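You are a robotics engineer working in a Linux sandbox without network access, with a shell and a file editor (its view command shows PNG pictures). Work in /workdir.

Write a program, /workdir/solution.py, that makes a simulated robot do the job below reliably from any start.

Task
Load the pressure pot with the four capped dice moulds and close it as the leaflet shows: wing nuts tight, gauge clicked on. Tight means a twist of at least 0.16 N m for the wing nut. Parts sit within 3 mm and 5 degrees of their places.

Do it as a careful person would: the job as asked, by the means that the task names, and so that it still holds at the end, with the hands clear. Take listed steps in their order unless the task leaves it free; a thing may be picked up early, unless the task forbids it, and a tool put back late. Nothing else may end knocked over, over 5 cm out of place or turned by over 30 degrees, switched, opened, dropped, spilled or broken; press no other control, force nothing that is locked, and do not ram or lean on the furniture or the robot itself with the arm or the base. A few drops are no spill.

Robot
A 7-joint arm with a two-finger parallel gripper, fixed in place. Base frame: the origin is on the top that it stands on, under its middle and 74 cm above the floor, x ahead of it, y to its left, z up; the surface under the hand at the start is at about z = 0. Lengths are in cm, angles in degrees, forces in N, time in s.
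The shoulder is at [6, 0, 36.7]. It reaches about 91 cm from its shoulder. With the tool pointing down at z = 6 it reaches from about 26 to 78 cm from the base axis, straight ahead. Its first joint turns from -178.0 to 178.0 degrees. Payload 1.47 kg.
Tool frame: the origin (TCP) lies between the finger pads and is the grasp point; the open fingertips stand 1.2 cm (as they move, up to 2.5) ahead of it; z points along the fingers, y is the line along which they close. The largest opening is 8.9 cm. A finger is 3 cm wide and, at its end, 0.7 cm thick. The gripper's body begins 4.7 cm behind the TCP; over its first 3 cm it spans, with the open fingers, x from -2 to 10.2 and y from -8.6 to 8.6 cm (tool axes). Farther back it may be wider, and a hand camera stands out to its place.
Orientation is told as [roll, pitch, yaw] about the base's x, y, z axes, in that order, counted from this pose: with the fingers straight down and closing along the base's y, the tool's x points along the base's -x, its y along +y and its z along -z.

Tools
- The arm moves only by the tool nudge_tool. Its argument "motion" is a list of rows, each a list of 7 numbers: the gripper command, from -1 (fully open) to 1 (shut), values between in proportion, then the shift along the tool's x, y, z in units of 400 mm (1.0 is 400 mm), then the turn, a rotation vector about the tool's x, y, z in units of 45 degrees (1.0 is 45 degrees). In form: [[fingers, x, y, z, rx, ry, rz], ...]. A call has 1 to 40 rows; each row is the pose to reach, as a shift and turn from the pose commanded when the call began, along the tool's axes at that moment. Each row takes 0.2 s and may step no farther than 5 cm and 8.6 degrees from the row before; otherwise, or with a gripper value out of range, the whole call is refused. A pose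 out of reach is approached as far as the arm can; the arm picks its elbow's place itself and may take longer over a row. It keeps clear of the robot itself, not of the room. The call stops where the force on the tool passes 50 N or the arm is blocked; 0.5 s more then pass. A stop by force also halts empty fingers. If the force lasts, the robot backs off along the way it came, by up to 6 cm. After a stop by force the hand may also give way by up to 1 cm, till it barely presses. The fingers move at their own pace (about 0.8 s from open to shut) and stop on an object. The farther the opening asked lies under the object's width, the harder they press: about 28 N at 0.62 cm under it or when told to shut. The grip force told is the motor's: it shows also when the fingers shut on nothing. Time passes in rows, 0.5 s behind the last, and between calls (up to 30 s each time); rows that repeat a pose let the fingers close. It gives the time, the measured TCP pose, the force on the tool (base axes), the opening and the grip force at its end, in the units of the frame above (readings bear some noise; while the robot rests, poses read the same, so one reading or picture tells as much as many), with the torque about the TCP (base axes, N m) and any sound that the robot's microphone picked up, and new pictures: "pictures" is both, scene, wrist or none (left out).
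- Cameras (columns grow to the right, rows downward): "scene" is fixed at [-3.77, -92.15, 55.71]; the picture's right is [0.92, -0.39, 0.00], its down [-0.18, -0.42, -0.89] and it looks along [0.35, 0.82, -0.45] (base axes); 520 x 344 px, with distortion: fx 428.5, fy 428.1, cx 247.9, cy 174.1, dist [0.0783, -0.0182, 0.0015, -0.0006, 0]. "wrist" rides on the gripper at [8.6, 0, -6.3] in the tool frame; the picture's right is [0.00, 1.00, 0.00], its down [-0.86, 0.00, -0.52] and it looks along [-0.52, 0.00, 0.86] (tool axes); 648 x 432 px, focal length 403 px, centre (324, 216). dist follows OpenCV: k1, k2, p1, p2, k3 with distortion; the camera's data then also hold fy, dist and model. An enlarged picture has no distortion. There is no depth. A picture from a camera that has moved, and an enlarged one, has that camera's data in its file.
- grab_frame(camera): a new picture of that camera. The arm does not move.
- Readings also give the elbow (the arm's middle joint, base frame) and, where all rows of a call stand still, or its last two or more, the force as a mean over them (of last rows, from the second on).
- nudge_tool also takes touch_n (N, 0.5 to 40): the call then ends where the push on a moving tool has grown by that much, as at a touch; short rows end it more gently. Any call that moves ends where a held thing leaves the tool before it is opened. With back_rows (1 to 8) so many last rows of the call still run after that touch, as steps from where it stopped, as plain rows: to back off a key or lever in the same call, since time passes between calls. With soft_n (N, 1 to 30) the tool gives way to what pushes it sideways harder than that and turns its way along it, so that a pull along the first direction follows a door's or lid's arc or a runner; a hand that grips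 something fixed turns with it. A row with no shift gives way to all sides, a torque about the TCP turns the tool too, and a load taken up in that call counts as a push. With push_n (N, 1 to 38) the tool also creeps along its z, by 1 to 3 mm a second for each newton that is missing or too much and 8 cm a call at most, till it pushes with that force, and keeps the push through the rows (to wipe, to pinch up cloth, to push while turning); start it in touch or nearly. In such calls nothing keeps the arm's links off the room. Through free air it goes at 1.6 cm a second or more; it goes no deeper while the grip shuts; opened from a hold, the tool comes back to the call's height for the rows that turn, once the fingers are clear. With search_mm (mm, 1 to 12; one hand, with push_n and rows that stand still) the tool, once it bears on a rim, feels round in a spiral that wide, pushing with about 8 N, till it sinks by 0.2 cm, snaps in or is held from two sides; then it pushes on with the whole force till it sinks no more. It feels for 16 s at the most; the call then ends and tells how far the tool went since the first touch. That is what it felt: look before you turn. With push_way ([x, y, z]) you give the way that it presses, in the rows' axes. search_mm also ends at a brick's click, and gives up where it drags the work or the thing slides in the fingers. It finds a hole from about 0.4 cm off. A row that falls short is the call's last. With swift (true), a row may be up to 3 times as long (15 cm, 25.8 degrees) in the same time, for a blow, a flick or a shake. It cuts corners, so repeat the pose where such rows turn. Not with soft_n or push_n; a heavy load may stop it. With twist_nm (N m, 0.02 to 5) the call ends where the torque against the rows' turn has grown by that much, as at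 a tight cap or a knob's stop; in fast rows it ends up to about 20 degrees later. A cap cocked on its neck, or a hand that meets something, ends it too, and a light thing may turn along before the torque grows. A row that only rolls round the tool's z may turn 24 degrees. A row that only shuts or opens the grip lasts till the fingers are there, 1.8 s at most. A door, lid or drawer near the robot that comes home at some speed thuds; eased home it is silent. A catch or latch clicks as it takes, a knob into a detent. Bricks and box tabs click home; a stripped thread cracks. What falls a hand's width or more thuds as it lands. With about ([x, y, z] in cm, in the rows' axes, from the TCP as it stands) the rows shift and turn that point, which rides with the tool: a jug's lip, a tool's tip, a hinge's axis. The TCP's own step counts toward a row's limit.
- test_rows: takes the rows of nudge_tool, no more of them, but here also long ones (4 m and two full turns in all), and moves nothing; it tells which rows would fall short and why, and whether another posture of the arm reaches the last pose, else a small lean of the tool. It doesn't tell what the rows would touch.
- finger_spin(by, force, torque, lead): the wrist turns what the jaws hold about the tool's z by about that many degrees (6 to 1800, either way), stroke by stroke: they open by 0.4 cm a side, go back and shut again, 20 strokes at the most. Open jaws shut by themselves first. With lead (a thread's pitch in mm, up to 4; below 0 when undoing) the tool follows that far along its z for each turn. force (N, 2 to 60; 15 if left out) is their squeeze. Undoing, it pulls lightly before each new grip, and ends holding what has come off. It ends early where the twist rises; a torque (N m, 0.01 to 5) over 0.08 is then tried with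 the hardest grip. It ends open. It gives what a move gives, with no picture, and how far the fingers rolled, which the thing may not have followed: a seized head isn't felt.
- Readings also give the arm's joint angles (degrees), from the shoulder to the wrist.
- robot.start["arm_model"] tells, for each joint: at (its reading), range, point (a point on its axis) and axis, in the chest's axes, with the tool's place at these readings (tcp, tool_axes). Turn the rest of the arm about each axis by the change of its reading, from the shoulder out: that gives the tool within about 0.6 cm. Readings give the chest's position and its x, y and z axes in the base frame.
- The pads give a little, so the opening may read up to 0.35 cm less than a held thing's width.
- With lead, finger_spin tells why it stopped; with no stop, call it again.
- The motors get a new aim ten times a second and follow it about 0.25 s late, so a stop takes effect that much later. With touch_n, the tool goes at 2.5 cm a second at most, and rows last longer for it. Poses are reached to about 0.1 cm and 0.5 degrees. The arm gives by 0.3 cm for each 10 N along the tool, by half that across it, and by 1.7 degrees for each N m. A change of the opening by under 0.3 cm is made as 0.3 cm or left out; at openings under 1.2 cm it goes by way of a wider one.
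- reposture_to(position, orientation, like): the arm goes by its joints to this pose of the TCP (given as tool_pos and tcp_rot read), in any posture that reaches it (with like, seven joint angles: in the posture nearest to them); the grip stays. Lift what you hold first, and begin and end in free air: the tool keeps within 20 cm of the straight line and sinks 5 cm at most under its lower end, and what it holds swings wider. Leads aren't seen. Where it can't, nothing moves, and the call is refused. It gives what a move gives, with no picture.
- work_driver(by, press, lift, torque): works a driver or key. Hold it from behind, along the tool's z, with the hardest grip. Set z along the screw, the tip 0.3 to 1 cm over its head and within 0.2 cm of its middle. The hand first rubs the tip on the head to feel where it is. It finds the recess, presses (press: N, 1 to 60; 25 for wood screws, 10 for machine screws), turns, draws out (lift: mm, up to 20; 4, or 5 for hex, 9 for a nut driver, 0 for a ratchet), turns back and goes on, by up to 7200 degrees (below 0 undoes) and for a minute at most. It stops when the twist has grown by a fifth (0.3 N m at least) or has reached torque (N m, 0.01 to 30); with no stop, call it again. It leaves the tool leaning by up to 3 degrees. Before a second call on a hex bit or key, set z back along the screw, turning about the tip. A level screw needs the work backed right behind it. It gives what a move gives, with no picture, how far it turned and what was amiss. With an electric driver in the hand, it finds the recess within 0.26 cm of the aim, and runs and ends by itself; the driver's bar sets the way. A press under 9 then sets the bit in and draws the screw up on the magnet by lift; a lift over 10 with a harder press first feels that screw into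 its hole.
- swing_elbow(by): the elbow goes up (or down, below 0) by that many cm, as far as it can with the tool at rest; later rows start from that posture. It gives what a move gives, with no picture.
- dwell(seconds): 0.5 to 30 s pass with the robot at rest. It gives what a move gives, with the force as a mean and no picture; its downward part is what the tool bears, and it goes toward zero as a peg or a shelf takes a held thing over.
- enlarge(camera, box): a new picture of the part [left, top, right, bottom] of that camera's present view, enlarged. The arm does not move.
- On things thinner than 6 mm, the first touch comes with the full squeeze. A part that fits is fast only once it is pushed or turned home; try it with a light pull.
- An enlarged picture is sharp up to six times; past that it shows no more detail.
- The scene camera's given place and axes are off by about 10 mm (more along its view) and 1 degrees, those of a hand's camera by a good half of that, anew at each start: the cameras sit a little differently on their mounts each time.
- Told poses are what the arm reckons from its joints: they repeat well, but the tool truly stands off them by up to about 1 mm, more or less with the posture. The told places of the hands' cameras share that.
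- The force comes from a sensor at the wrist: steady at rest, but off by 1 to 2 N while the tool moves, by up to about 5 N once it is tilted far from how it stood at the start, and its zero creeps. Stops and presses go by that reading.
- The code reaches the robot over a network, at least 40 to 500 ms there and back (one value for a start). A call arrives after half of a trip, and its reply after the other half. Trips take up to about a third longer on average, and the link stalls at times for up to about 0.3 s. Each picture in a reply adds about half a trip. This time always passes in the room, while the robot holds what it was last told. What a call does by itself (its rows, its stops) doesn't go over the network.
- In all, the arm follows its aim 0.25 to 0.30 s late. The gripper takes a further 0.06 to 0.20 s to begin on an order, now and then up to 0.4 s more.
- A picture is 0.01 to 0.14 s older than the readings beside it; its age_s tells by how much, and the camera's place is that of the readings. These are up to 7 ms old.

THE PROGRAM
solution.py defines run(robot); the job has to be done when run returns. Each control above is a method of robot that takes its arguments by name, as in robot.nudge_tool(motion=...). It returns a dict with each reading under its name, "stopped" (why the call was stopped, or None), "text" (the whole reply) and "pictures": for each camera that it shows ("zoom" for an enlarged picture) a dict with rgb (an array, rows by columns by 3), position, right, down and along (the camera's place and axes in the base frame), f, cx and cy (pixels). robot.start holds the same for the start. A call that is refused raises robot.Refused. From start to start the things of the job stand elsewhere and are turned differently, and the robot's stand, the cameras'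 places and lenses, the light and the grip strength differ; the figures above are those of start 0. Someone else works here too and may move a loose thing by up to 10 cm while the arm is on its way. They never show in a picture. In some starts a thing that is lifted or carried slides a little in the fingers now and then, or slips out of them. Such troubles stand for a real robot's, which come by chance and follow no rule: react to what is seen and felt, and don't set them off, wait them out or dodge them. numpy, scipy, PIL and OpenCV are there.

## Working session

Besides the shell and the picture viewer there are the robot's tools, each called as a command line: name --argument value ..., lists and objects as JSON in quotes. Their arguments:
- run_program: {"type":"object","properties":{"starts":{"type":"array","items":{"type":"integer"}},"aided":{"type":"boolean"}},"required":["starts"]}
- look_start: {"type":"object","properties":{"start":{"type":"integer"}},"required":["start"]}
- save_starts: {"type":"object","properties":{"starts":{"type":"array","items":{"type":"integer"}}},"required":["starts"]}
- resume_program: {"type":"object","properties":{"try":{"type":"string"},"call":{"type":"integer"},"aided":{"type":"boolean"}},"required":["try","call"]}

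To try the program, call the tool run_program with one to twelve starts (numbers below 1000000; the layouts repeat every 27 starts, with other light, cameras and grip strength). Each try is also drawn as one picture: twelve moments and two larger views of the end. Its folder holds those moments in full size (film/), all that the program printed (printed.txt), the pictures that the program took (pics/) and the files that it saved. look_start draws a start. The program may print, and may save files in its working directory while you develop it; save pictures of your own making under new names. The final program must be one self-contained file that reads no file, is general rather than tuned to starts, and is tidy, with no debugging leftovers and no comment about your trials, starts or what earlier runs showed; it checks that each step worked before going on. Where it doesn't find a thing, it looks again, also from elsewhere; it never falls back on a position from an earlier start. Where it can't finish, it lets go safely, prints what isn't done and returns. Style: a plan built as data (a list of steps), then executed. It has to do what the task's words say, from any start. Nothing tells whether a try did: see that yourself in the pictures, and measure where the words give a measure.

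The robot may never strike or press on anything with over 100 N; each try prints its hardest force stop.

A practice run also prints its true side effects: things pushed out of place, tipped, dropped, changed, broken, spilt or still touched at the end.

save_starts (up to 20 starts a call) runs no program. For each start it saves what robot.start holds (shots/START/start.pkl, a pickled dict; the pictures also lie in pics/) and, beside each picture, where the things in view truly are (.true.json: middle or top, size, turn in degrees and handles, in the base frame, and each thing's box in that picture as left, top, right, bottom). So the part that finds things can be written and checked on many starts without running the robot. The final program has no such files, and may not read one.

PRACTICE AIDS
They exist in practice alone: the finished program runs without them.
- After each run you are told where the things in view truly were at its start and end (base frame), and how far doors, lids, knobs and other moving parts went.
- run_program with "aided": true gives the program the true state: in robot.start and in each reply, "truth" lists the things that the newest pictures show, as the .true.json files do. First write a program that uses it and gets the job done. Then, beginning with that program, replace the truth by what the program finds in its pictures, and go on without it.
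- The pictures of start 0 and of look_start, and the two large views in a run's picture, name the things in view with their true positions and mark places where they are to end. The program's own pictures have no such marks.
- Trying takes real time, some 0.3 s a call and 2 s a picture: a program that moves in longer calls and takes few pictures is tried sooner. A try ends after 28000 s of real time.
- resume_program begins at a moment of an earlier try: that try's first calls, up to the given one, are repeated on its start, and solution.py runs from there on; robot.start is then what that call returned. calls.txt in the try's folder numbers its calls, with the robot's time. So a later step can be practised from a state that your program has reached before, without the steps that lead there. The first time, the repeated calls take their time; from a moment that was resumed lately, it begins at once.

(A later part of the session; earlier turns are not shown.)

```bash
cd /workdir && cat src/f_grasp.py src/g_find.py
```

```text
# ---------------------------------------------------------------- choosing grasps

@dataclass(frozen=True)
class Grip:
    """A way to take a thing: across a width, on an upright band (on its axis or aside), from some of its sides."""
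    width: float
    low: float
    high: float
    sides: tuple = tuple(range(0, 360, 15))
    aside: float = 0.0


HUB = Grip(2 * HUB_RADIUS, 0.05, HUB_TOP - 0.05, (0, 180))
GRIPS = {
    CARRIER: [Grip(1.8, 4.85, 6.3)],
    MOULD: [Grip(4.0, 0.1, 2.95)],
    CAP: [Grip(4.0, CAP_PLUG, 1.65)],
    COVER: [Grip(2 * BLOCK_HALF, 0.8, BLOCK_TOP - 0.05, (0, 180))],
    NUT: [HUB, Grip(4.0, 1.3, 2.15, (90, 270)), *(Grip(0.38, 1.0, 2.1, (0, 180), aside) for aside in (-1.5, 1.5))],
    GAUGE: [Grip(4.4, 1.95, 3.65)],
}
RELEASE, WING_ROOM = 0.9, 3.4


@dataclass(eq=False)
class Hold:
    """The tool's pose on a thing that is turned so that the jaws close along its y axis."""
    grip: Grip
    pose: np.ndarray
    cost: float = 0.0


@dataclass(eq=False)
class Place:
    """A pose for a held thing, turned as in a Hold by its side (None if any side will do).

    The hand comes down to it from the height of its rise, and must be able to turn it by its twist.
    """
    pose: np.ndarray
    rise: float
    side: float = None
    twist: float = 0.0
    cost: float = 0.0

    def suits(self, side, period):
        return self.side is None or abs(wrap(side - self.side, period)) < 8

    def poses(self, hold):
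        """The tool's poses above the place, at it, and turned on by its twist."""
        turned = [self.pose @ turn(Z, -angle) @ hold.pose for angle in np.arange(0, self.twist + 1, 29.8)]
        return [shift(z=self.rise) @ turned[0], shift(z=self.rise / 2) @ turned[0], *turned]


@lru_cache
def holds(shape, grip):
    """All the poses in which the pads cover enough of the grip's band; those that cover more cost less."""
    length, tip = grip.high - grip.low, tip_reach(grip.width)
    band = np.outer(np.linspace(grip.low, grip.high, 40), Z) + grip.aside * X
    wider = apply(turn(Z, -grip.sides[0]), shape.skin)
    wider = wider[np.abs(wider[:, 1]) > grip.width / 2 + 0.05] if grip.aside else wider[:0]
    heights = np.arange(max(grip.low + 0.05, grip.high - 2.1), grip.high, max(0.15, length / 12))
    found = []
    for lean in sorted({*range(-180, 180, 10), -15, -5, 5, 15}):
        spots = [(0, 0)] + [(0, 1.0), (-1.1, 0.2), (1.1, 0.2)] * (abs(lean) > 20)
        for height, (aside, depth) in itertools.product(heights[::1 + (abs(lean) > 20 and length > 1)], spots):
            pose = shift(grip.aside, 0, height) @ turn(Y, lean) @ DOWN @ shift(aside, 0, depth - tip)
            x, _, z = apply(inverse(pose), band).T
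            covered = length * np.mean((np.abs(x) < 1.4) & (z < tip) & (z > tip - 3.5))
            x, _, beyond = apply(inverse(pose), wider).T
            if covered > 0.55 and (z > tip - 3).all() and ((np.abs(x) > 1.7) | (beyond > tip + 0.2)).all():
                cost = 2.5 * (1 / min(covered, 2) - 1 / min(length, 2)) + abs(wrap(lean, 180)) / 60 + 0.2 * abs(aside)
                found.append(Hold(grip, pose, cost))
    return found


def crowding(pose, opening, things):
    """A cost for the hand's nearness to things; endless if it would touch one."""
    shape = hand_at(pose, opening).shape
    near = gaps(apply(pose, shape.skin), things, 0.035 * (tip_reach(opening) - shape.skin[:, 2]), 1.3)
    return np.inf if near.min() < 0.08 else float(np.maximum(0.2 / near - 0.25, 0).sum())


def reach_cost(poses, things):
    return max(chains(poses, things)[0].min(initial=np.inf) - 1.3, 0) / 2


def cheapest(options):
    """A choice of about the least total cost. Each gives its costs one by one, so that poor ones are dropped early."""
    heap = [(0.0, index, *option) for index, option in enumerate(options)]
    while heap:
        total, index, choice, costs = heapq.heappop(heap)
        cost = next(costs, None)
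        if cost is None:
            return choice
        if cost < np.inf:
            heapq.heappush(heap, (total + cost - 0.15, index, choice, costs))
    return None


@dataclass(eq=False)
class Grasp:
    """A hold from a side of a thing, with the jaws' opening on the way in and the way back out."""
    hold: Hold
    side: float
    opening: float = 0.0
    way: np.ndarray = None

    def poses(self, thing):
        """The tool's poses above the thing and on it."""
        at = thing.pose @ turn(Z, self.side) @ self.hold.pose
        return [shift(*self.way) @ at, shift(*self.way / 2) @ at, at]


class GraspPlanner:
    """Weighs the ways to take one thing and to put it somewhere, among the others."""

    def __init__(self, thing, others, rise):
        self.thing, self.others, self.rise = thing, others, rise
        self.solid = others + [COLUMN]
        for name in ("_shut_cost", "_way_in", "_pick_reach", "_put_room", "_put_reach"):
            setattr(self, name, lru_cache(None)(getattr(self, name)))

    def _tool(self, hold, side):
        return self.thing.pose @ turn(Z, side) @ hold.pose

    def _shut_cost(self, hold, side):
        at = self._tool(hold, side)
        return crowding(at, hold.grip.width, self.solid) + angle_between(-at[:3, 2], Z) / 90 + 2 * abs(at[2, 1])

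    def _way_in(self, hold, side):
        at, options = self._tool(hold, side), []
        for way, spare in itertools.product((Z, unit(0.15 * Z - at[:3, 2])), (2.0, 0.9)):
            grasp = Grasp(hold, side, hold.grip.width + spare, way * self.rise)
            cost = max(crowding(pose, grasp.opening, self.solid + [self.thing]) for pose in grasp.poses(self.thing))
            if clearance(self.thing.skin + grasp.way, self.others) > 0.3:
                options.append((cost / 2, grasp))
            if cost < 0.1 + self._shut_cost(hold, side):
                break
        return min(options, key=lambda option: option[0], default=(np.inf, None))

    def _pick_reach(self, hold, side):
        return reach_cost(self._way_in(hold, side)[1].poses(self.thing)[::2], self.others)

    def _put_room(self, hold, place):
        poses = place.poses(hold)[2:]
        cost = 0.0
        for pose, spare in itertools.product(poses, (WING_ROOM if place.twist else RELEASE, 0)):
            cost = max(cost, crowding(pose, hold.grip.width + spare, self.solid))
            if cost == np.inf:
                return cost
        eye = apply(shift(z=1.5) @ poses[0], CAMERA)
        seat = apply(place.pose, self.thing.shape.skin * (1, 1, 0) + (0, 0, 1))
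        return cost + 2 * np.any([other.hides(seat, eye) for other in self.others if other.shape is POT], 0).mean()

    def _put_reach(self, hold, place):
        return reach_cost(place.poses(hold), self.others)

    def _costs(self, hold, side, place):
        yield hold.cost + place.cost
        yield self._put_room(hold, place)
        yield self._shut_cost(hold, side)
        yield self._way_in(hold, side)[0]
        yield self._put_reach(hold, place)
        yield self._pick_reach(hold, side)

    def grasp(self, places, grips, lean=180, shunned=()):
        """The best grasp from which the thing can go to one of the places, and that place; or None."""
        options = []
        for hold in (hold for grip in grips for hold in holds(self.thing.shape, grip) if angle_between(-hold.pose[:3, 2], Z) < lean):
            reachable = [place for place in places if (place.pose @ hold.pose)[2, 2] < -0.3]
            for side in hold.grip.sides:
                at = self._tool(hold, side)
                if at[2, 2] < -0.3 and all(np.abs(at - pose)[:3, :3].max() > 0.25 or apart(at, pose) > 1 for pose in shunned):
                    options += [((hold, side, place), self._costs(hold, side, place))
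                                for place in reachable if place.suits(side, self.thing.shape.period or 15)]
        choice = cheapest(options)
        return choice and (self._way_in(*choice[:2])[1], choice[2])

    def place(self, hold, places):
        """The best of the places for a thing that is already held, or None."""
        def costs(place):
            yield place.cost + self._put_room(hold, place)
            yield self._put_reach(hold, place)
        return cheapest([(place, costs(place)) for place in places])


# ---------------------------------------------------------------- finding things in views from above

PITCH = 0.2
GRID = np.stack(np.meshgrid(np.arange(-40, 84, PITCH), np.arange(-88, 88, PITCH)), -1)
COARSE = GRID[2::4, 2::4]
HUES = {"grey": (0.02, -0.05), "board": (-0.3, 0.18), MOULD: (0.36, 0.1), CAP: (0.25, 0.45),
        "cloth": (-0.85, 0.0), "wood": (0.3, -0.35), "red": (0.95, 0.0)}
RIMS = {POT: (7.85, POT_GASKET), COVER: (10.3, COVER_TOP), CARRIER: (7.15, CARRIER_FLOOR), GAUGE: (2.0, 3.8)}
BOARD_TOP = 1.0


def blurred(chart, cm):
    return cv2.GaussianBlur(chart.astype(np.float32), (0, 0), cm / PITCH)


def gap_chart(thing, z):
    return cv2.resize(np.float32(thing.gap(np.dstack([COARSE, np.full(COARSE.shape[:2], z)]))), GRID.shape[1::-1])


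def log_colours(view, blur):
    return np.log(cv2.GaussianBlur(view.rgb.astype(np.float32), (0, 0), blur) + 8)


def flatten(view, image, z, blockers):
    """An image in the view's pixels laid on the grid at a height, and where the view sees the grid."""
    lens = np.array([(view.focal, 0, view.centre[0]), (0, view.focal, view.centre[1]), (0, 0, 1)])
    mapping = lens @ (inverse(view.camera) @ shift(*GRID[0, 0], z))[:3, [0, 1, 3]] * (PITCH, PITCH, 1)
    chart = cv2.warpPerspective(image, mapping, GRID.shape[1::-1], flags=cv2.INTER_LINEAR | cv2.WARP_INVERSE_MAP,
                                borderMode=cv2.BORDER_REPLICATE)
    points = np.dstack([COARSE, np.full(COARSE.shape[:2], z)])
    seen = view.within(view.project(points))
    for thing in [view.hand, *blockers]:
        if seen.any():
            seen[seen] = ~thing.hides(points[seen], view.eye)
    seen = cv2.erode(seen.astype(np.uint8), np.ones((3, 3), np.uint8))
    return chart, cv2.resize(seen, GRID.shape[1::-1], interpolation=cv2.INTER_NEAREST) > 0


def hue_chart(views, hue, z, blockers):
    """For each cell of the grid, the share of the views that show this hue there; steep ones count most."""
    hits, looks = 0, 1e-3
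    for view in views:
        red, green, blue = cv2.split(log_colours(view, 2.0))
        misses = {name: cv2.magnitude(red - green - value[0], blue - green - value[1]) for name, value in HUES.items()}
        shown, seen = flatten(view, np.float32(misses[hue] <= np.min([*misses.values()], 0)), z, blockers)
        weight = 1 / (1 + (np.linalg.norm(COARSE - view.eye[:2], axis=2) / (0.5 * view.eye[2])) ** 4)
        weight = seen * cv2.resize(np.float32(weight), GRID.shape[1::-1])
        hits, looks = hits + weight * shown, looks + weight
    return hits / looks


def edge_chart(view, z, blockers):
    """The view's edges on the grid as complex numbers: their clearness and twice their direction."""
    colours, seen = flatten(view, log_colours(view, 0.7), z, blockers)
    slopes = cv2.Sobel(colours, cv2.CV_32F, 1, 0)[seen] + 1j * cv2.Sobel(colours, cv2.CV_32F, 0, 1)[seen]
    squares, edges = np.einsum("ij,ij->i", slopes, slopes), np.zeros(seen.shape, np.complex64)
    edges[seen] = squares / (np.abs(squares) + 0.4 + 12 * np.median(np.r_[np.abs(squares), 0]))
    return edges, seen


def peaks(chart, least, spacing, count):
    """The highest points of a chart, some way apart: their places and heights."""
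    chart, found = chart.copy(), []
    while len(found) < count and chart.max() > least:
        place = GRID[np.unravel_index(chart.argmax(), chart.shape)]
        found.append((place, float(chart.max())))
        chart[np.hypot(GRID[..., 0] - place[0], GRID[..., 1] - place[1]) < spacing] = 0
    return found


def patches(chart, least_area):
    """The outlines of the large patches of a chart, the largest first."""
    outlines = cv2.findContours((blurred(chart, 0.4) > 0.5).astype(np.uint8), cv2.RETR_EXTERNAL, cv2.CHAIN_APPROX_NONE)[0]
    outlines = sorted((line for line in outlines if cv2.contourArea(line) * PITCH ** 2 > least_area), key=cv2.contourArea)
    return [GRID[line[:, 0, 1], line[:, 0, 0]].astype(np.float32) for line in outlines[::-1]]


def find_board(views):
    """The board, with its x axis across it and away from the robot, or None."""
    pieces = patches(hue_chart(views, "board", BOARD_TOP, [STAND]), 120)
    if not pieces:
        return None
    middle, sizes, angle = cv2.minAreaRect(np.vstack(pieces))
    pose = shift(*middle) @ turn(Z, angle + 90 * (sizes[0] > sizes[1]))
    pose = pose @ turn(Z, 180 * (pose[:2, 0] @ middle < 0))
    half_depth, half_length = sorted(np.divide(sizes, 2) + 0.1)
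    return Thing(Shape("board", [box((-half_depth, half_depth), (-half_length, half_length), (0, BOARD_TOP))]), pose)


def find_room(views, board):
    """What stands round the board: the leaflet that leans behind it, the wall beyond and any heap of cloth."""
    back = board.pose @ shift(board.shape.skin[:, 0].max())
    leaflet = Hull([(x, y, z) for y in (-25.5, 25.5) for x, z in ((1.2, 0), (11.5, 28), (25, 28), (25, 0))])
    room = [Thing(Shape("leaflet", [leaflet]), back), Thing(Shape("wall", [box((21, 60), (-150, 150), (0, 150))]), back)]
    for line in patches(hue_chart(views, "cloth", 2.0, [STAND, *room]), 30):
        corners = cv2.approxPolyDP(cv2.convexHull(line), 0.5, True)[:, 0]
        middle = corners.mean(0)
        heap = Hull([(*(corner - middle) * share, z) for corner in corners for share, z in ((1, 0), (1, 4), (0.65, 14))])
        room.append(Thing(Shape("cloth", [heap]), shift(*middle), doubt=0.5))
    return room


def find_round(shape, views, blockers, area, level=BOARD_TOP):
    """The best fit of a thing that stands upright on a level and shows a round rim, or None."""
    radius, height = RIMS[shape]
    steps = np.arange(-int(radius / PITCH) - 4, int(radius / PITCH) + 5) * PITCH
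    offsets = steps + 1j * steps[:, None]
    band = np.exp(-((np.abs(offsets) - radius) / 0.35) ** 2)
    kernel = band * np.exp(2j * np.angle(offsets)) / band.sum()
    charts = (edge_chart(view, level + height, blockers)[0] for view in views)
    votes = [sum(cv2.filter2D(part(chart), -1, part(kernel)) for part in (np.real, np.imag)) for chart in charts]
    best = None
    for place, _ in peaks(np.max(votes, 0) * area, 0.06, 3, 3):
        cell = np.round((place - GRID[0, 0]) / PITCH).astype(int)
        view = views[np.argmax([vote[cell[1], cell[0]] for vote in votes])]
        thing = locate(shape, [view], np.r_[place, level + shape.height / 2], attitudes(shape, (0,)),
                       blockers, 0.8, STANDING)
        best = thing if not best or thing.score > best.score else best
    return best and replace(best, doubt=0.3)


def read_dial(gauge, views):
    """The gauge's pose, turned about its axis till its resting needle lies along the darkest line of the dial."""
    lines = [[(along, aside, GAUGE.height) for along in np.linspace(-0.3, 1.7, 21)] for aside in np.linspace(-0.12, 0.12, 7)]
    points = apply(gauge.pose, np.einsum("aij,bkj->abki", turns(Z, NEEDLE + np.arange(360)), lines).reshape(360, -1, 3))
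    shades = [cv2.remap(view.rgb, view.project(points).astype(np.float32), None, cv2.INTER_LINEAR) for view in views]
    return gauge.pose @ turn(Z, sum(shade.reshape(360, len(lines), -1).mean(2).min(1) for shade in shades).argmin())


def sighting(shape, place, score):
    return Thing(shape, shift(*place, BOARD_TOP), 0.6, score)


def find_coloured(shape, views, blockers, area, count):
    """The likeliest places of moulds or caps, by their colour."""
    chart = blurred(hue_chart(views, shape, shape.height + 0.5, blockers), 1.3) * area
    return [sighting(shape, *peak) for peak in peaks(chart, 0.2, 3.6, count)]


def find_small(views, blockers, area, count):
    """The likeliest places of other small things: where edges of all directions lie together."""
    total, looks = 0, 0
    for view in views:
        edges, seen = edge_chart(view, BOARD_TOP + 0.5, blockers)
        total = total + seen * (blurred(np.abs(edges), 0.9) - np.hypot(blurred(edges.real, 0.9), blurred(edges.imag, 0.9)))
        looks = looks + seen
    return [sighting(NUT, *peak) for peak in peaks(total / np.maximum(looks, 1) * area, 0.06, 3.2, count)]
```

```bash
cd /workdir && cat src/h_bench.py src/j_job.py
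```

```text
# ---------------------------------------------------------------- knowing where things are

GOOD_FIT = 0.42
HEADROOM = Thing(Shape("headroom", [box((-150, 150), (-150, 150), (0, 27))]), np.eye(4))
NUDGED = (0.3, 0.3, 0.005, 0.01, 0.01, 1.5)


def aligned(pose, like, period):
    """The pose turned about its axis by whole periods, to lie most like another."""
    angle = bearing(pose[:3, :3].T @ like[:3, 0])
    return pose @ turn(Z, angle - (wrap(angle, period) if period else 0))


class Bench:
    """What is known of the things on the table, and the looking that keeps it true."""

    def __init__(self, arm, needed):
        self.arm = arm
        self.needed = needed
        self.board = None
        self.room = [TABLE, STAND]
        self.seated = {}
        self.loose = []
        self.false = []
        self.surveys = 0

    @property
    def pot(self):
        return self.seated["pot"]

    @property
    def anchor(self):
        """The part of the pot that shows best where it stands."""
        return self.seated.get("cover", self.pot)

    def things(self, *but):
        return [thing for thing in self.room + [*self.seated.values()] + self.loose if thing not in but]

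    def carry_along(self, thing, pose):
        """Moves all seated parts with one of them."""
        change = pose @ inverse(thing.pose)
        for part in self.seated.values():
            part.pose = change @ part.pose

    def look(self, points, distance, earlier=(), leans=(8, 25, 40, 55), margin=1.5, through=()):
        """A view of some points from a free spot, well aside of the earlier views; None if there is no such spot."""
        arm, things, middle = self.arm, self.things(), (points.min(0) + points.max(0)) / 2
        blockers = [thing for thing in things + [COLUMN] if thing not in through and thing is not TABLE]

        def costs(pose, lean):
            eye = (pose @ arm.camera)[:3, 3]
            spread = min([40] + [angle_between(eye - middle, view.eye - middle) for view in earlier])
            yield (40 - spread) / 10 + lean / 80
            yield 6 * np.any([thing.hides(points, eye) for thing in blockers], axis=0).mean()
            yield 0 if clearance(apply(pose, arm.body()), things + [COLUMN]) > 2.5 else np.inf
            strains, ways = chains([pose], things)
            yield (strains / 3 + np.abs(ways[:, 0] - arm.joints).max(1, initial=0) / 120).min(initial=np.inf)

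        aims = {(heading, lean): arm.aim(middle, distance, heading, lean) for heading in range(0, 360, 30) for lean in leans}
        for _ in range(4):
            key = cheapest([(key, costs(pose, key[1])) for key, pose in aims.items()])
            if key is None:
                break
            if arm.go([aims.pop(key)], things):
                return arm.close_up(points, margin)
        return None

    def looks(self, thing, count, distance=None, views=(), **options):
        """So many views of a thing from different sides."""
        views, points = list(views), thing.skin[thing.shape.skin[:, 2] > 0.4 * thing.shape.height]
        distance = distance or 18 + thing.shape.radius
        through = [other for other in self.things() if other is thing or other.doubt and apart(other.pose, thing.pose) < 3]
        for _ in range(count):
            views += filter(None, [self.look(points, distance, views, through=through, **options)])
        return views

    def _sweep(self):
        """Views from high up, all round the robot."""
        views = []
        for azimuth in np.arange(-120, 81, 40) + (0, 20, 10, -10)[self.surveys % 4]:
            pose = self.arm.aim(apply(shift(SHOULDER[0]) @ turn(Z, azimuth), 37 * X), 58, azimuth + 180, 8)
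            if self.arm.go([pose], self.things() + [HEADROOM] * (not self.board)):
                views.append(self.arm.view())
        return views

    def _chart_room(self, views):
        self.board = find_board(views) or self.board
        if not self.board:
            raise Trouble("the board is not in sight")
        self.room = [TABLE, STAND, self.board, *find_room(views, self.board)]
        return gap_chart(self.board, 0.5) < 20

    def _find_pot(self, views, area):
        """Finds the pot, and from close views of it how the camera truly sits on the hand."""
        shape, level = (self.anchor.shape, self.anchor.pose[2, 3]) if self.seated else (POT, BOARD_TOP)
        found = find_round(shape, views, self.room, area, level)
        if not found:
            raise Trouble("the pot is not in sight")
        if not self.seated:
            self.seated["pot"] = Thing(POT, aligned(found.pose, self.board.pose @ turn(Z, -90), POT.period))
        else:
            self.carry_along(self.anchor, aligned(found.pose, self.anchor.pose, 90))
        anchor = replace(self.anchor)
        close = self.looks(self.anchor, 4, 27, leans=(15, 35, 50), margin=50)
        blockers = self.things(self.anchor)
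        refine(anchor, views + close, blockers, STANDING, (2, 0.6, 0.3, 0.3, *FINE), mount=self.surveys == 1)
        if self.surveys == 1:
            for x, y in STUDS[::2]:
                rim = apply(anchor.pose, [(0.8 * x, 0.8 * y, STUD_TOP), (x, y, POT_GASKET)])
                close += filter(None, [self.look(rim, 17, close[4:], (25, 40), 50, [self.pot])])
            refine(anchor, views + close, blockers, NUDGED, mount=True)
        log("pot", anchor.pose[:3, 3], bearing(anchor.pose[:3, 0]), anchor.score, "mount", self.arm.mount[:3, 3], turn_vector(self.arm.mount))  # DEV
        if anchor.score < GOOD_FIT:
            if len(self.seated) == 1:
                self.seated.clear()
            raise Trouble("the pot is not clearly seen")
        self.carry_along(self.anchor, anchor.pose)
        return close

    def survey(self):
        """Looks the whole table over and notes anew where all things are."""
        self.surveys += 1
        views = self._sweep()
        self.room = [replace(thing, doubt=thing.doubt + 1) for thing in self.room] if self.board else self.room
        views += self._find_pot(views, self._chart_room(views))
        for end in (-1, 1):
            spot = apply(self.board.pose, [(-4, end * 44, BOARD_TOP)])
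            views += filter(None, [self.look(spot, 48, leans=(8, 25), margin=100)])
        area = self._chart_room(views)
        self.loose = []
        missing = {shape: count - sum(part.shape is shape for part in self.seated.values())
                   for shape, count in self.needed.items()}
        for shape in (COVER, CARRIER, MOULD, CAP, GAUGE, NUT):
            blockers = self.things(TABLE, self.board)
            free = area.copy()
            for thing in blockers:
                free &= gap_chart(thing, 2.0) > 0.8
            for place in (place for other, place in self.false if other is shape):
                free &= np.linalg.norm(GRID - place, axis=2) > 1.5
            if missing[shape] and shape in RIMS:
                self.loose += filter(lambda thing: thing and thing.score > GOOD_FIT, [find_round(shape, views, blockers, free)])
            elif missing[shape] and shape in HUES:
                self.loose += find_coloured(shape, views, blockers, free, missing[shape])
            elif missing[shape]:
                self.loose += find_small(views, blockers, free, missing[shape])
        log("survey", [(t.shape.name[:3], *t.pose[:2, 3].round(0).astype(int).tolist(), round(float(t.score), 2)) for t in self.loose])  # DEV

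    def fit(self, thing, views, span):
        """The thing's pose as the views show it: standing on the board or the table, or any other way."""
        shape, blockers = thing.shape, self.things(thing, TABLE)
        blockers = [other for other in blockers if not other.doubt or apart(other.pose, thing.pose) > 3]
        fits = [locate(shape, views, thing.middle, [thing.pose, *attitudes(shape, (0,))], blockers, span)]
        stood = [locate(shape, views, (*fits[0].middle[:2], level + shape.height / 2), attitudes(shape, (0,)), blockers,
                        span / 2, STANDING) for level in (BOARD_TOP, 0.0) if abs(fits[0].pose[2, 3] - level) < 0.7]
        if max(fit.score for fit in fits + stood) < 0.66 and shape not in (COVER, CARRIER):
            fits.append(locate(shape, views, thing.middle, attitudes(shape, (25, 50, 90, 120, 180)), blockers, span, tries=12))
        log("  fits", [round(float(f.score), 2) for f in fits], [round(float(f.score), 2) for f in stood], [round(tilt_of(f.pose)) for f in fits])  # DEV
        return max(fits + stood, key=lambda fit: fit.score + 0.08 * (fit in stood))

    def inspect(self, thing):
        """Looks closely at a loose thing and notes its pose; gives the views, or None if it is not there."""
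        views = self.looks(thing, 2, margin=2.0)
        fit = self.fit(thing, views, 2.0) if views else thing
        log("inspect", thing.shape.name, len(views), fit.middle, "tilt", tilt_of(fit.pose), "score", fit.score, *truth(fit))  # DEV
        if not views or fit.score < GOOD_FIT:
            self.loose.remove(thing)
            self.false.append((thing.shape, thing.middle[:2]))
            return None
        thing.pose, thing.doubt, thing.score = read_dial(fit, views) if thing.shape is GAUGE else fit.pose, 0.0, fit.score
        self.loose = [other for other in self.loose if other is thing or apart(other.pose, thing.pose) > 2.5]
        return views

    def find(self, shape):
        """A loose thing of this shape, seen closely, and the views of it. The table is searched anew if need be."""
        self.arm.fingers(FULL_OPEN)
        for searches in range(3):
            if searches:
                self.survey()
            for thing in [thing for thing in self.loose if thing.shape is shape]:
                views = thing in self.loose and self.inspect(thing)
                if views:
                    return thing, views
        self.false = []
        raise Trouble(f"no {shape.name} is in sight")

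    def free_spot(self, thing):
        """A place on the board with room all round it and in easy reach."""
        shape, near = thing.shape, thing.middle
        half = self.board.shape.skin.max(0) - min(shape.radius + 1.5, 7)
        spots = apply(self.board.pose, [(x, y, BOARD_TOP) for x in np.arange(-half[0], half[0], 1.5)
                                        for y in np.arange(-half[1], half[1], 1.5)])
        room = np.min([other.gap(spots + height * Z) for other in self.things(TABLE, self.board, thing) for height in (1, 7)], 0)
        reach = np.linalg.norm(spots[:, :2] - SHOULDER[:2], axis=1)
        cost = (np.maximum(shape.radius + 8 - room, 0) + np.maximum(np.abs(reach - 42) - 9, 0) / 2
                + np.linalg.norm(spots - near, axis=1) / 30)
        return shift(*spots[cost.argmin()])


# ---------------------------------------------------------------- the job

@dataclass
class Step:
    """A part to fit: what it goes on and its pose there.

    It meets that part at the entry's height over its seat, with some play, and slides on under some force.
    A part that has to be fixed then rests short of its seat, by its travel.
    """
    name: str
    shape: Shape
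    base: str
    seat: np.ndarray
    entry: float
    play: float = 0.14
    force: float = 5.0
    fixing: str = None
    travel: float = 0.0


COVER_LEVEL = POT_GASKET + COVER_TOP
PLAN = [
    Step("carrier", CARRIER, "pot", shift(z=POT_FLOOR), POT_GASKET - POT_FLOOR, play=0.25),
    *(Step(f"mould {k}", MOULD, "carrier", shift(*at, CARRIER_FLOOR), RING_TOP - CARRIER_FLOOR)
      for k, at in enumerate(RINGS, 1)),
    *(Step(f"cap {k}", CAP, f"mould {k}", shift(z=MOULD.height - CAP_PLUG), CAP_PLUG) for k in range(1, 5)),
    Step("cover", COVER, "pot", shift(z=POT_GASKET), STUD_TOP - POT_GASKET, play=0.11, force=7),
    *(Step(f"wing nut {k}", NUT, "pot", shift(*STUDS[stud], COVER_LEVEL), STUD_TOP - COVER_LEVEL, fixing="screw", travel=0.75)
      for k, stud in enumerate((0, 2, 1, 3), 1)),
    Step("gauge", GAUGE, "cover", shift(z=BLOCK_TOP), 1.3, force=9, fixing="click", travel=0.1),
]


class Job:
    def __init__(self, robot):
        self.arm = Arm(robot)
        self.bench = Bench(self.arm, {step.shape: sum(other.shape is step.shape for other in PLAN) for step in PLAN})
        self.hand = Hand(self.arm, self.bench)

    def seat(self, step):
        return self.bench.seated[step.base].pose @ step.seat

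    def seats(self, step):
        seat, screw = self.seat(step), step.fixing == "screw"
        return [Place(seat @ turn(Z, side), self.hand.rise(seat), None if screw else side, 180 * screw)
                for side in (GRIPS[step.shape][0].sides if step.shape is COVER else range(0, 360, 15))]

    def fetch(self, step):
        """Takes a part in a grasp that suits its seat, standing it up on the board first if need be."""
        hand, shape = self.hand, step.shape
        for _ in range(5):
            thing, views = self.bench.find(shape)
            planner = hand.planner(thing)
            choice = planner.grasp(self.seats(step), GRIPS[shape][:1], 21 if shape in (MOULD, CAP) else 1, hand.shunned)
            if choice:
                hand.take(thing, choice[0], views, choice[1])
                return choice[1]
            choice = planner.grasp(hand.spots(thing), GRIPS[shape], 180, hand.shunned)
            if not choice:
                self.bench.loose.sort(key=lambda other: other is thing)
                raise Trouble("there is no way to grasp it")
            log("REGRASP", choice[0].hold.grip.width, tilt_of(choice[0].hold.pose), tilt_of(choice[1].pose))  # DEV
            hand.take(thing, choice[0], views, choice[1])
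            hand.set_down(choice[1])
        raise Trouble("it does not come to stand upright")

    def aim(self, step, place):
        """Carries the part above its seat, looks at the seat once more and gives the pose for the part."""
        bench, seat = self.bench, self.seat(step)
        spin = inverse(seat) @ self.hand.carry(place)
        if step.shape is not COVER:
            views, held = [self.arm.view()], self.hand.load
            anchor, base = bench.anchor, bench.seated[step.base]
            seen = refine(replace(anchor), views, bench.things(anchor, TABLE) + [held], NUDGED)
            log("anchor", seen.pose[:3, 3] - anchor.pose[:3, 3], seen.score, *truth(seen))  # DEV
            if seen.score < 0.3:
                raise Trouble("the pot is not where it was")
            bench.carry_along(anchor, seen.pose)
            if base is not anchor:
                refine(base, views, bench.things(base, TABLE) + [held], (0.1, 0.1, 0.01, 0.02, 0.02, 0.4))
                log("base", base.score, *truth(base))  # DEV
        return self.seat(step) @ spin

    def see(self, step):
        """Looks at a fitted part and notes its pose; gives the views. One that is not on its seat is loose again."""
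        bench, thing, seat = self.bench, self.bench.seated[step.name], self.seat(step)
        views = bench.looks(thing, 2, leans=(8, 20, 30), margin=2.5)
        spins = [thing.pose @ spin for spin in attitudes(step.shape, (0,))] if step.fixing else [thing.pose]
        seen = locate(step.shape, views, thing.middle, spins, bench.things(thing, TABLE), 0.5, (0.3, 0.3, 0.5, 4, 4, 20))
        off = inverse(seat) @ seen.pose
        log("check", step.name, off[:3, 3], turn_vector(off), seen.score, *truth(seen))  # DEV
        turned = not step.fixing and step.shape.period and abs(wrap(bearing(off[:3, 0]), step.shape.period)) > 4
        if seen.score < 0.3 or turned or apart(seen.pose, seat) > 0.5 or tilt_of(off) > 5 or off[2, 3] > step.travel + 0.3:
            bench.loose.insert(0, replace(bench.seated.pop(step.name), doubt=0.3))
            raise Trouble("it does not sit in its place")
        thing.pose, thing.score = placed(upright(seen.pose), (*seen.pose[:2, 3], seat[2, 3] + off[2, 3] * bool(step.fixing))), seen.score
        return views

    def put(self, step):
        """Brings a part onto its seat and keeps hold of it."""
        pose = self.aim(step, self.fetch(step))
        self.hand.lower(shift(z=step.travel) @ pose, step.entry - step.travel, step.play, step.force)
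        self.bench.seated[step.name] = Thing(step.shape, pose)

    def hold_again(self, step):
        """Takes hold of a part that is on its seat but not fixed yet."""
        views, thing = self.see(step), self.bench.seated[step.name]
        places = [Place(thing.pose @ turn(Z, side), 5.0, side, 180 * (step.fixing == "screw")) for side in GRIPS[step.shape][0].sides]
        choice = self.hand.planner(thing).grasp(places, GRIPS[step.shape][:1], 1)
        if not choice:
            raise Trouble("there is no way to grasp it")
        self.hand.grip(thing, choice[0], views, choice[1])

    def fit(self, step):
        hand = self.hand
        if step.name not in self.bench.seated:
            self.put(step)
        elif step.fixing:
            self.hold_again(step)
        thing, seat, fixed = self.bench.seated[step.name], self.seat(step), True
        try:
            if step.fixing == "screw":
                hand.screw(hand.load.pose[2, 3] - seat[2, 3])
            elif step.fixing == "click":
                fixed = hand.click()
        finally:
            if self.arm.held:
                left = hand.release(WING_ROOM if step.fixing else RELEASE, hand.rise(seat))
                thing.pose = placed(aligned(left.pose, seat, step.shape.period), (*left.pose[:2, 3], seat[2, 3]))
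        if not fixed:
            hand.press(thing)
            raise Trouble("it has not snapped in")
        self.see(step)
        if thing.pose[2, 3] > seat[2, 3] + 0.35:
            raise Trouble("it is not home")

    def do(self, step):
        """Carries out a step, and begins it anew after any trouble; says whether it is done."""
        self.hand.shunned = []
        for _ in range(8):
            try:
                if self.arm.held:
                    self.hand.set_down()
                self.fit(step)
                return True
            except (Trouble, self.arm.robot.Refused) as trouble:
                print(f"{step.name}: {trouble}")
                log("TROUBLE", step.name, trouble)  # DEV
        return False


def run(robot):
    job = Job(robot)
    left = list(itertools.dropwhile(job.do, PLAN))
    job.hand.stand_clear()
    print(f"Not done: {', '.join(step.name for step in left)}." if left else "The pot is loaded and closed.")
```

```bash
cd /workdir && cat src/i_hand.py src/DEBUG.py x3.py at.py sl.sh t19.py
```

```text
# ---------------------------------------------------------------- picking and placing

SQUEEZE = 0.8
PITCH_HALF = 0.06
TIGHT = 0.4
IN_HAND = (0.5, 0.2, 0.5, 0.3, 10, 0.3)
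HOPS = np.array([(x, y) for x in np.arange(-0.6, 0.61, 0.05) for y in np.arange(-0.6, 0.61, 0.05)])


class Hand:
    """Takes things, keeps watch on them in the fingers and sets them down."""

    def __init__(self, arm, bench):
        self.arm, self.bench = arm, bench
        self.grasp = self.gripped = self.width = None
        self.shunned = []

    def rise(self, pose):
        """How far a thing has to be lifted from a pose to be in free air."""
        pot = self.bench.pot.pose
        return max(5.0, (pot[2, 3] + STUD_TOP + 1.5 - pose[2, 3]) * (apart(pose, pot) < 12))

    def planner(self, thing):
        return GraspPlanner(thing, self.bench.things(thing), self.rise(thing.pose))

    def spots(self, thing):
        """Places on the board to stand a thing on; one that is let go a little aslant falls upright."""
        spot, skin = self.bench.free_spot(thing), thing.shape.skin
        foot = np.linalg.norm(skin[skin[:, 2] < 0.1], axis=1).max()
        tilts = (0,) if tilt_of(thing.pose) < 10 else (0, -15, 15, -30, 30, -50, 50, -72, 72)
        return [Place(shift(z=foot * np.sin(np.radians(abs(tilt)))) @ spot @ turn(Z, heading) @ turn(Y, tilt), 5.0,
                      cost=abs(tilt) / 12) for heading in range(0, 360, 45) for tilt in tilts]

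    def grip(self, thing, grasp, views, place):
        """Takes hold of a thing, after a last look from just above it."""
        arm, bench, width = self.arm, self.bench, grasp.hold.grip.width
        arm.fingers(grasp.opening)
        self.shunned.append(grasp.poses(thing)[-1])
        if not arm.go(grasp.poses(thing), bench.things(), chains(place.poses(grasp.hold), bench.things(thing))[1][:8, 0]):
            raise Trouble("there is no way to it")
        last, blockers = [arm.close_up(thing.skin)], bench.things(thing, TABLE)
        seen = refine(replace(thing), last, blockers, NUDGED)
        log("hover", seen.pose[:3, 3] - thing.pose[:3, 3], seen.score, *truth(seen))  # DEV
        if seen.score < 0.6 * thing.score or apart(seen.pose, thing.pose) > 0.5:
            raise Trouble("it is no longer where it was")
        thing.pose = refine(seen, views + 2 * last, blockers, STANDING if tilt_of(thing.pose) < 0.2 else FREE).pose
        above, _, at = grasp.poses(thing)
        arm.move(placed(at, at[:3, 3] + 0.2 * grasp.way), touch_n=6)
        if not arm.reply["stopped"]:
            arm.move(at, 0.25, touch_n=5)
        if arm.reply["stopped"]:
            arm.move(above)
            raise Trouble("the fingers met something")
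        arm.settle(at)
        arm.fingers(width - SQUEEZE)
        log("grip", arm.opening, arm.reply["grip_force"], arm.force, (inverse(arm.pose) @ at)[:3, 3])  # DEV
        if abs(arm.opening + 0.1 - width) > 0.35 or arm.reply["grip_force"] < 5:
            arm.fingers(grasp.opening)
            arm.move(above)
            raise Trouble("the jaws did not close on it")
        short = (inverse(arm.pose) @ at)[:3, 3] * (1, 0, 1)
        arm.held = Thing(thing.shape, shift(*short) @ inverse(at) @ thing.pose)
        self.grasp, self.width = grasp, arm.opening
        self.gripped = refine(replace(arm.held), [self._own_view()], (), IN_HAND)
        log("gripped", self.gripped.middle - arm.held.middle, turn_vector(self.gripped.pose @ inverse(arm.held.pose)), self.gripped.score, *truth(self.load))  # DEV

    def take(self, thing, grasp, views, place):
        """Picks a loose thing up."""
        self.grip(thing, grasp, views, place)
        self.bench.loose.remove(thing)
        above, _, at = grasp.poses(thing)
        self.arm.move(shift(*0.6 * unit(grasp.way + 3 * Z)) @ at, 0.3)
        self.arm.move(above, 2.0)
        self.feel()

    @property
    def load(self):
        """The held thing in the base frame."""
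        return Thing(self.arm.held.shape, self.arm.pose @ self.arm.held.pose)

    def _own_view(self):
        return self.arm.close_up(self.load.skin, 1.2).from_hand()

    def feel(self):
        """Makes sure that the fingers still hold something."""
        if self.arm.opening < self.width - 0.3:
            self.drop()

    def drop(self):
        self.arm.held = None
        raise Trouble("it has slipped out of the fingers")

    def watch(self):
        """Looks whether the held thing has slid in the fingers, and notes how it lies now."""
        self.feel()
        before, view = self.gripped, self._own_view()
        seen = refine(replace(before), [view], (), IN_HAND)
        if seen.score < 0.8 * before.score:
            middle = shift(*before.middle)
            for angle in range(-30, 31, 10):
                tipped = Thing(before.shape, middle @ turn(Y, angle) @ inverse(middle) @ before.pose)
                refine(tipped, [view], (), (0.6, 0.1, 0.6, 0.3, 10, 0.3), (1.5, *FINE))
                seen = tipped if tipped.score > seen.score + 0.05 else seen
        slide = seen.pose @ inverse(before.pose)
        log("in hand", seen.middle - before.middle, turn_vector(slide), seen.score, *truth(self.load))  # DEV
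        if np.linalg.norm(seen.middle - before.middle) > 0.2 or abs(turn_vector(slide)[1]) > 2.5:
            self.arm.held.pose, self.gripped = slide @ self.arm.held.pose, seen
            log("SLID", *truth(self.load))  # DEV

    def carry(self, place):
        """Brings the held thing above a place, and gives the pose that it is to have there."""
        if not self.arm.go(place.poses(self.grasp.hold), self.bench.things()):
            self.feel()
            raise Trouble("there is no way to its place")
        self.watch()
        return place.pose @ turn(Z, -self.grasp.side)

    def lower(self, pose, entry, play, force):
        """Lowers the held thing to a pose in a hole or on a peg that begins so far above it.

        Where it lands on a rim, it hops to the likeliest spot that is left and tries again.
        """
        arm = self.arm
        goal = pose @ inverse(arm.held.pose)
        chance = np.exp(-(HOPS ** 2).sum(1) / 0.03) + 0.01 * np.exp(-(HOPS ** 2).sum(1) / 0.2)
        finds = np.linalg.norm(HOPS - HOPS[:, None], axis=2) < play
        arm.move(shift(z=entry + 0.9) @ goal, touch_n=6)
        for _ in range(16):
            aim = shift(*HOPS[(finds @ chance).argmax()]) @ goal
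            arm.move(shift(z=entry + 0.35) @ aim, 0.3, touch_n=6)
            arm.settle(shift(z=entry + 0.35) @ aim, 1)
            arm.move(shift(z=-0.3) @ aim, max(0.1, entry / 30), touch_n=force)
            landed = (arm.pose - goal)[:3, 3]
            log("down", (aim - goal)[:2, 3], landed, arm.force, arm.reply["torque"], (arm.reply["stopped"] or "")[:18])  # DEV
            self.feel()
            if landed[2] < min(0.35, entry / 2):
                return
            chance[np.linalg.norm(HOPS - landed[:2], axis=1) < play] *= 0.15
            arm.move(shift(z=0.3) @ arm.pose)
        arm.move(shift(z=entry + 3) @ goal)
        raise Trouble("it does not go in")

    def release(self, spare, rise):
        """Lets go and lifts the hand clear; gives the thing as it was left."""
        arm, thing = self.arm, self.load
        arm.fingers(self.grasp.hold.grip.width + spare)
        arm.held = None
        arm.move(shift(z=rise) @ arm.pose, 2.0)
        return thing

    def set_down(self, place=None):
        """Stands the held thing on a free spot of the board."""
        arm, thing = self.arm, self.load
        place = place or self.planner(thing).place(self.grasp.hold, self.spots(thing))
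        if not place:
            raise Trouble("there is no room to set it down")
        pose = self.carry(place)
        goal = shift(z=BOARD_TOP - Thing(thing.shape, pose).skin[:, 2].min()) @ pose @ inverse(arm.held.pose)
        arm.move(shift(z=1.2) @ goal, touch_n=5)
        arm.move(shift(z=-0.4) @ goal, 0.15, touch_n=3)
        self.feel()
        self.bench.loose.insert(0, replace(self.release(2.5, place.rise), doubt=0.6))

    def stand_clear(self):
        """Leaves the hand empty and in free air; what cannot be carried to a free spot is lowered where it is."""
        arm = self.arm
        try:
            if arm.held:
                self.set_down()
        except Trouble:
            if arm.held:
                arm.move(shift(z=-self.load.skin[:, 2].min()) @ arm.pose, 1.0, touch_n=4)
                self.release(RELEASE, 5.0)

    def is_fast(self):
        """Tries with a light pull whether the held thing is caught."""
        arm, pose = self.arm, self.arm.pose
        arm.rest()
        arm.move(shift(z=0.7) @ pose, 0.07, touch_n=7)
        caught = bool(arm.reply["stopped"])
        log("pull", caught, (arm.pose - pose)[:3, 3], arm.force)  # DEV
        arm.move(pose, 0.2, touch_n=10)
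        return caught

    def _regrip(self, offset):
        """Opens clear of the wings, goes half a turn back and by an offset in the base frame, and shuts again."""
        arm = self.arm
        offset = arm.pose[:3, :3].T @ offset
        arm.asked = HUB.width + WING_ROOM
        rows = [arm.row()] * 2 + [arm.row(share * offset, -180 * share * Z) for share in (*np.linspace(0, 1, 9)[1:], 1)]
        arm.asked = HUB.width - SQUEEZE
        arm.run(rows + [arm.row(offset, -180 * Z)] * 3)
        if arm.reply["stopped"] or abs(arm.opening - self.width) > 0.4:
            raise Trouble("the jaws did not close on the nut")

    def _tighten(self, room, zero):
        """Turns slowly through the room that is left of a stroke; says whether the nut has become tight."""
        arm = self.arm
        for _ in range(30):
            twist = arm.twist() - zero
            if twist > TIGHT or room < (-25 if twist > 0.15 else 2):
                break
            room -= arm.roll(3, 1.5) if twist > 0.15 or arm.reply["stopped"] else arm.roll(min(room, 60), 2, twist_nm=0.2)
            log("  creep", arm.twist() - zero, arm.opening, bearing(arm.pose[:3, 0]))  # DEV
        return arm.twist() - zero > TIGHT

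    def screw(self, height):
        """Screws the held nut down from so high over its seat, half a turn at a time, till it is tight."""
        arm = self.arm
        level, lowest, caught = arm.pose[2, 3], arm.pose[2, 3] - height, False
        zero, still = arm.twist(), arm.force
        for stroke in range(26):
            options = {} if caught else {"push_n": 5}
            turned = arm.roll(180, 22.5, caught * PITCH_HALF, twist_nm=0.12, **options)
            log("stroke", stroke, turned, arm.pose[:3, 3], arm.force - still, arm.twist() - zero, arm.opening)  # DEV
            if self._tighten(180 - turned, zero):
                return
            pushed = (arm.force - still)[:2]
            caught = caught or stroke % 2 and self.is_fast()
            level = max(lowest, level - PITCH_HALF * bool(caught))
            self._regrip(np.r_[0.01 * (pushed - pushed.clip(-3, 3)), level - arm.pose[2, 3]])
        raise Trouble("the nut does not get tight")

    def click(self):
        """Pushes the held thing home; says whether it has snapped in."""
        arm, pose = self.arm, self.arm.pose
        arm.move(shift(z=-1.1) @ pose, 0.1, touch_n=26)
        log("click", arm.force, (arm.pose - pose)[:3, 3], arm.reply.get("heard"), arm.reply["stopped"])  # DEV
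        arm.move(shift(z=0.03 * max(arm.force[2], 0)) @ arm.pose, 0.3)
        return self.is_fast()

    def press(self, thing):
        """Presses on top of a thing with the shut fingers, from just above it."""
        arm, pose = self.arm, self.arm.pose
        arm.fingers(0)
        top = placed(pose, apply(thing.pose, (0, 0, thing.shape.height + tip_reach(0))))
        arm.move(shift(z=0.8) @ top, touch_n=6)
        arm.move(shift(z=-1.3) @ top, 0.1, touch_n=28)
        log("press", arm.force, (arm.pose - top)[:3, 3], arm.reply.get("heard"), arm.reply["stopped"])  # DEV
        arm.move(pose)


import pickle, time
_T0 = time.time()
_TRUTH = []
_CALLS = [0]
_NAMES = {'mould carrier': CARRIER, 'dice mould': MOULD, 'mould cap': CAP, 'pot cover': COVER, 'wing nut': NUT, 'pressure gauge': GAUGE, 'pressure pot': POT}
_LOG = open('log.txt', 'w') if __name__ != 'lib' else None
def _fmt(x):
    if isinstance(x, np.ndarray): return '[' + ' '.join(f'{v:.2f}' for v in x.ravel()) + ']'
    if isinstance(x, float): return f'{x:.2f}'
    return str(x)
def log(*a):
    print(f"#{_CALLS[0]} {time.time()-_T0:.0f}s", *map(_fmt, a), file=_LOG, flush=True)
def truth(thing):
    c = [t for t in _TRUTH if _NAMES.get(t['name']) is thing.shape]
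    if not c: return ()
    t = min(c, key=lambda t: np.linalg.norm(thing.middle - t['centre']))
    return ('| err', thing.middle - t['centre'], 'tilt', t['tilt'], 'yawerr', float(wrap(bearing(thing.pose[:3, 0]) - t['yaw'], thing.shape.period or 1e-9)))
class Spy:
    def __init__(self, robot): self._r = robot; self.start = robot.start; self.Refused = robot.Refused
    def __getattr__(self, name):
        def call(**k):
            _CALLS[0] += 1
            try: r = getattr(self._r, name)(**k)
            except self.Refused as e:
                log('REFUSED', name, str(e)[:200]); raise
            if name in ('grab_frame', 'enlarge') and 'truth' in r: _TRUTH[:] = r['truth']
            if r.get('stopped') and 'as much as was asked' not in r['stopped']: log('STOPPED', name, r['stopped'])
            if r.get('would fall short'): log('SHORT', str(r['would fall short'])[:300])
            for line in r.get('text', '').split('\n'):
                if 'sound' in line.lower() or 'heard' in line.lower(): log('SOUND', line[:200])
            return r
        return call
_FIXED = dict(POT=POT, CARRIER=CARRIER, MOULD=MOULD, CAP=CAP, COVER=COVER, NUT=NUT, GAUGE=GAUGE, TABLE=TABLE, STAND=STAND)
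def _enc(o):
    for k, v in _FIXED.items():
        if o is v: return ('@', k)
    if isinstance(o, (Thing, Shape, Tube, Hull, Wall)): return ('#', type(o).__name__, {k: _enc(v) for k, v in o.__dict__.items()})
    if isinstance(o, dict): return {k: _enc(v) for k, v in o.items()}
    if isinstance(o, list): return [_enc(v) for v in o]
    if isinstance(o, tuple): return tuple(_enc(v) for v in o)
    return o
def _dec(o):
    if isinstance(o, tuple) and o and isinstance(o[0], str) and o[0] == '@': return _FIXED[o[1]]
    if isinstance(o, tuple) and o and isinstance(o[0], str) and o[0] == '#':
        x = object.__new__(globals()[o[1]]); x.__dict__.update(_dec(o[2])); return x
    if isinstance(o, dict): return {k: _dec(v) for k, v in o.items()}
    if isinstance(o, list): return [_dec(v) for v in o]
    if isinstance(o, tuple): return tuple(_dec(v) for v in o)
    return o
def dump(job, name):
    log('STATE', name, 'clock', job.arm.reply['clock'])
    pickle.dump(_enc(dict(mount=job.arm.mount, asked=job.arm.asked, held=job.arm.held, clock=job.arm.reply['clock'], bench={k: v for k, v in job.bench.__dict__.items() if k not in ('arm', 'needed')})), open(f'state_{name}.pkl', 'wb'))
def restore(job, path):
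    s = _dec(pickle.load(open(path, 'rb'))); job.arm.mount[:] = s['mount']; job.arm.asked = s['asked']; job.arm.held = s['held']; job.bench.__dict__.update(s['bench'])

_run, _do = run, Job.do
def _logged(job, step):
    log('=====', step.name)
    ok = _do(job, step)
    dump(job, step.name.replace(' ', ''))
    return ok
Job.do = _logged
def run(robot):
    _run(Spy(robot))
    log('END')
import sys,pickle,glob
run=glob.glob(f'/workdir/runs/{sys.argv[1]}_*')[0]; c=pickle.load(open(f'{run}/state_{sys.argv[2]}.pkl','rb'))['clock']
L=[l.split() for l in open(run+'/calls.txt') if l.strip()]
print(run.split('/')[-1],c,[' '.join(l) for l in L if abs(float(l[1])-c)<2.5])
#!/bin/bash
# sl.sh RUN START [from-pattern] [n]: short log
f=$(ls -d /workdir/runs/$1_start$2)/log.txt
grep -vE "  fits|stroke|REFUSED|STATE|   from|creep|STOPPED nudge_tool stopped in row [0-9]+: the torque|travel True" $f | sed -E 's/^#([0-9]+) [0-9]+s /\1 /; s/stopped in row.*//; s/ tilt 0 yawerr/ y/; s/-0\.00/0/g; s/0\.00/0/g; s/\b0\././g' | awk -v p="${3:-.}" 'f||$0~p{f=1;print}' | head -${4:-60} | cut -c1-${5:-170}
from off import *
import resource, cProfile, pstats, lib
rss=lambda: resource.getrusage(resource.RUSAGE_SELF).ru_maxrss//1024
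lib.log=lambda *a:None
print('import',rss())
for s in map(int,sys.argv[1:]):
    d=load(s); d={k:d[k] for k in ('cal','survey','truth')}
    d,mount,P,V,S=calib(s,d)
    class A: mount=mount; pass
    b=Bench(A(),{COVER:1,CARRIER:1,MOULD:4,CAP:4,GAUGE:1,NUT:4})
    b.seated['pot']=P
    b._sweep=lambda: list(S); b.looks=lambda *a,**k: list(V[:4]); b.look=lambda *a,**k: None; b.surveys=1
    t=time.process_time(); cProfile.run('b.survey()','/tmp/prof')
    T=[x for x in d['truth'] if x['name'] in SH and x['name']!='pressure pot']
    miss=[(x['name'],x['centre']) for x in T if not any(l.shape is SH[x['name']] and np.linalg.norm(l.middle[:2]-x['centre'][:2])<1.5 for l in b.loose)]
    print(s,'peak MB',rss(),'cpu',round(time.process_time()-t),'pot',round(P.score,2),len(T),len(b.loose),'missed',miss)
if len(sys.argv)==2: pstats.Stats('/tmp/prof').sort_stats('tottime').print_stats(7)
```

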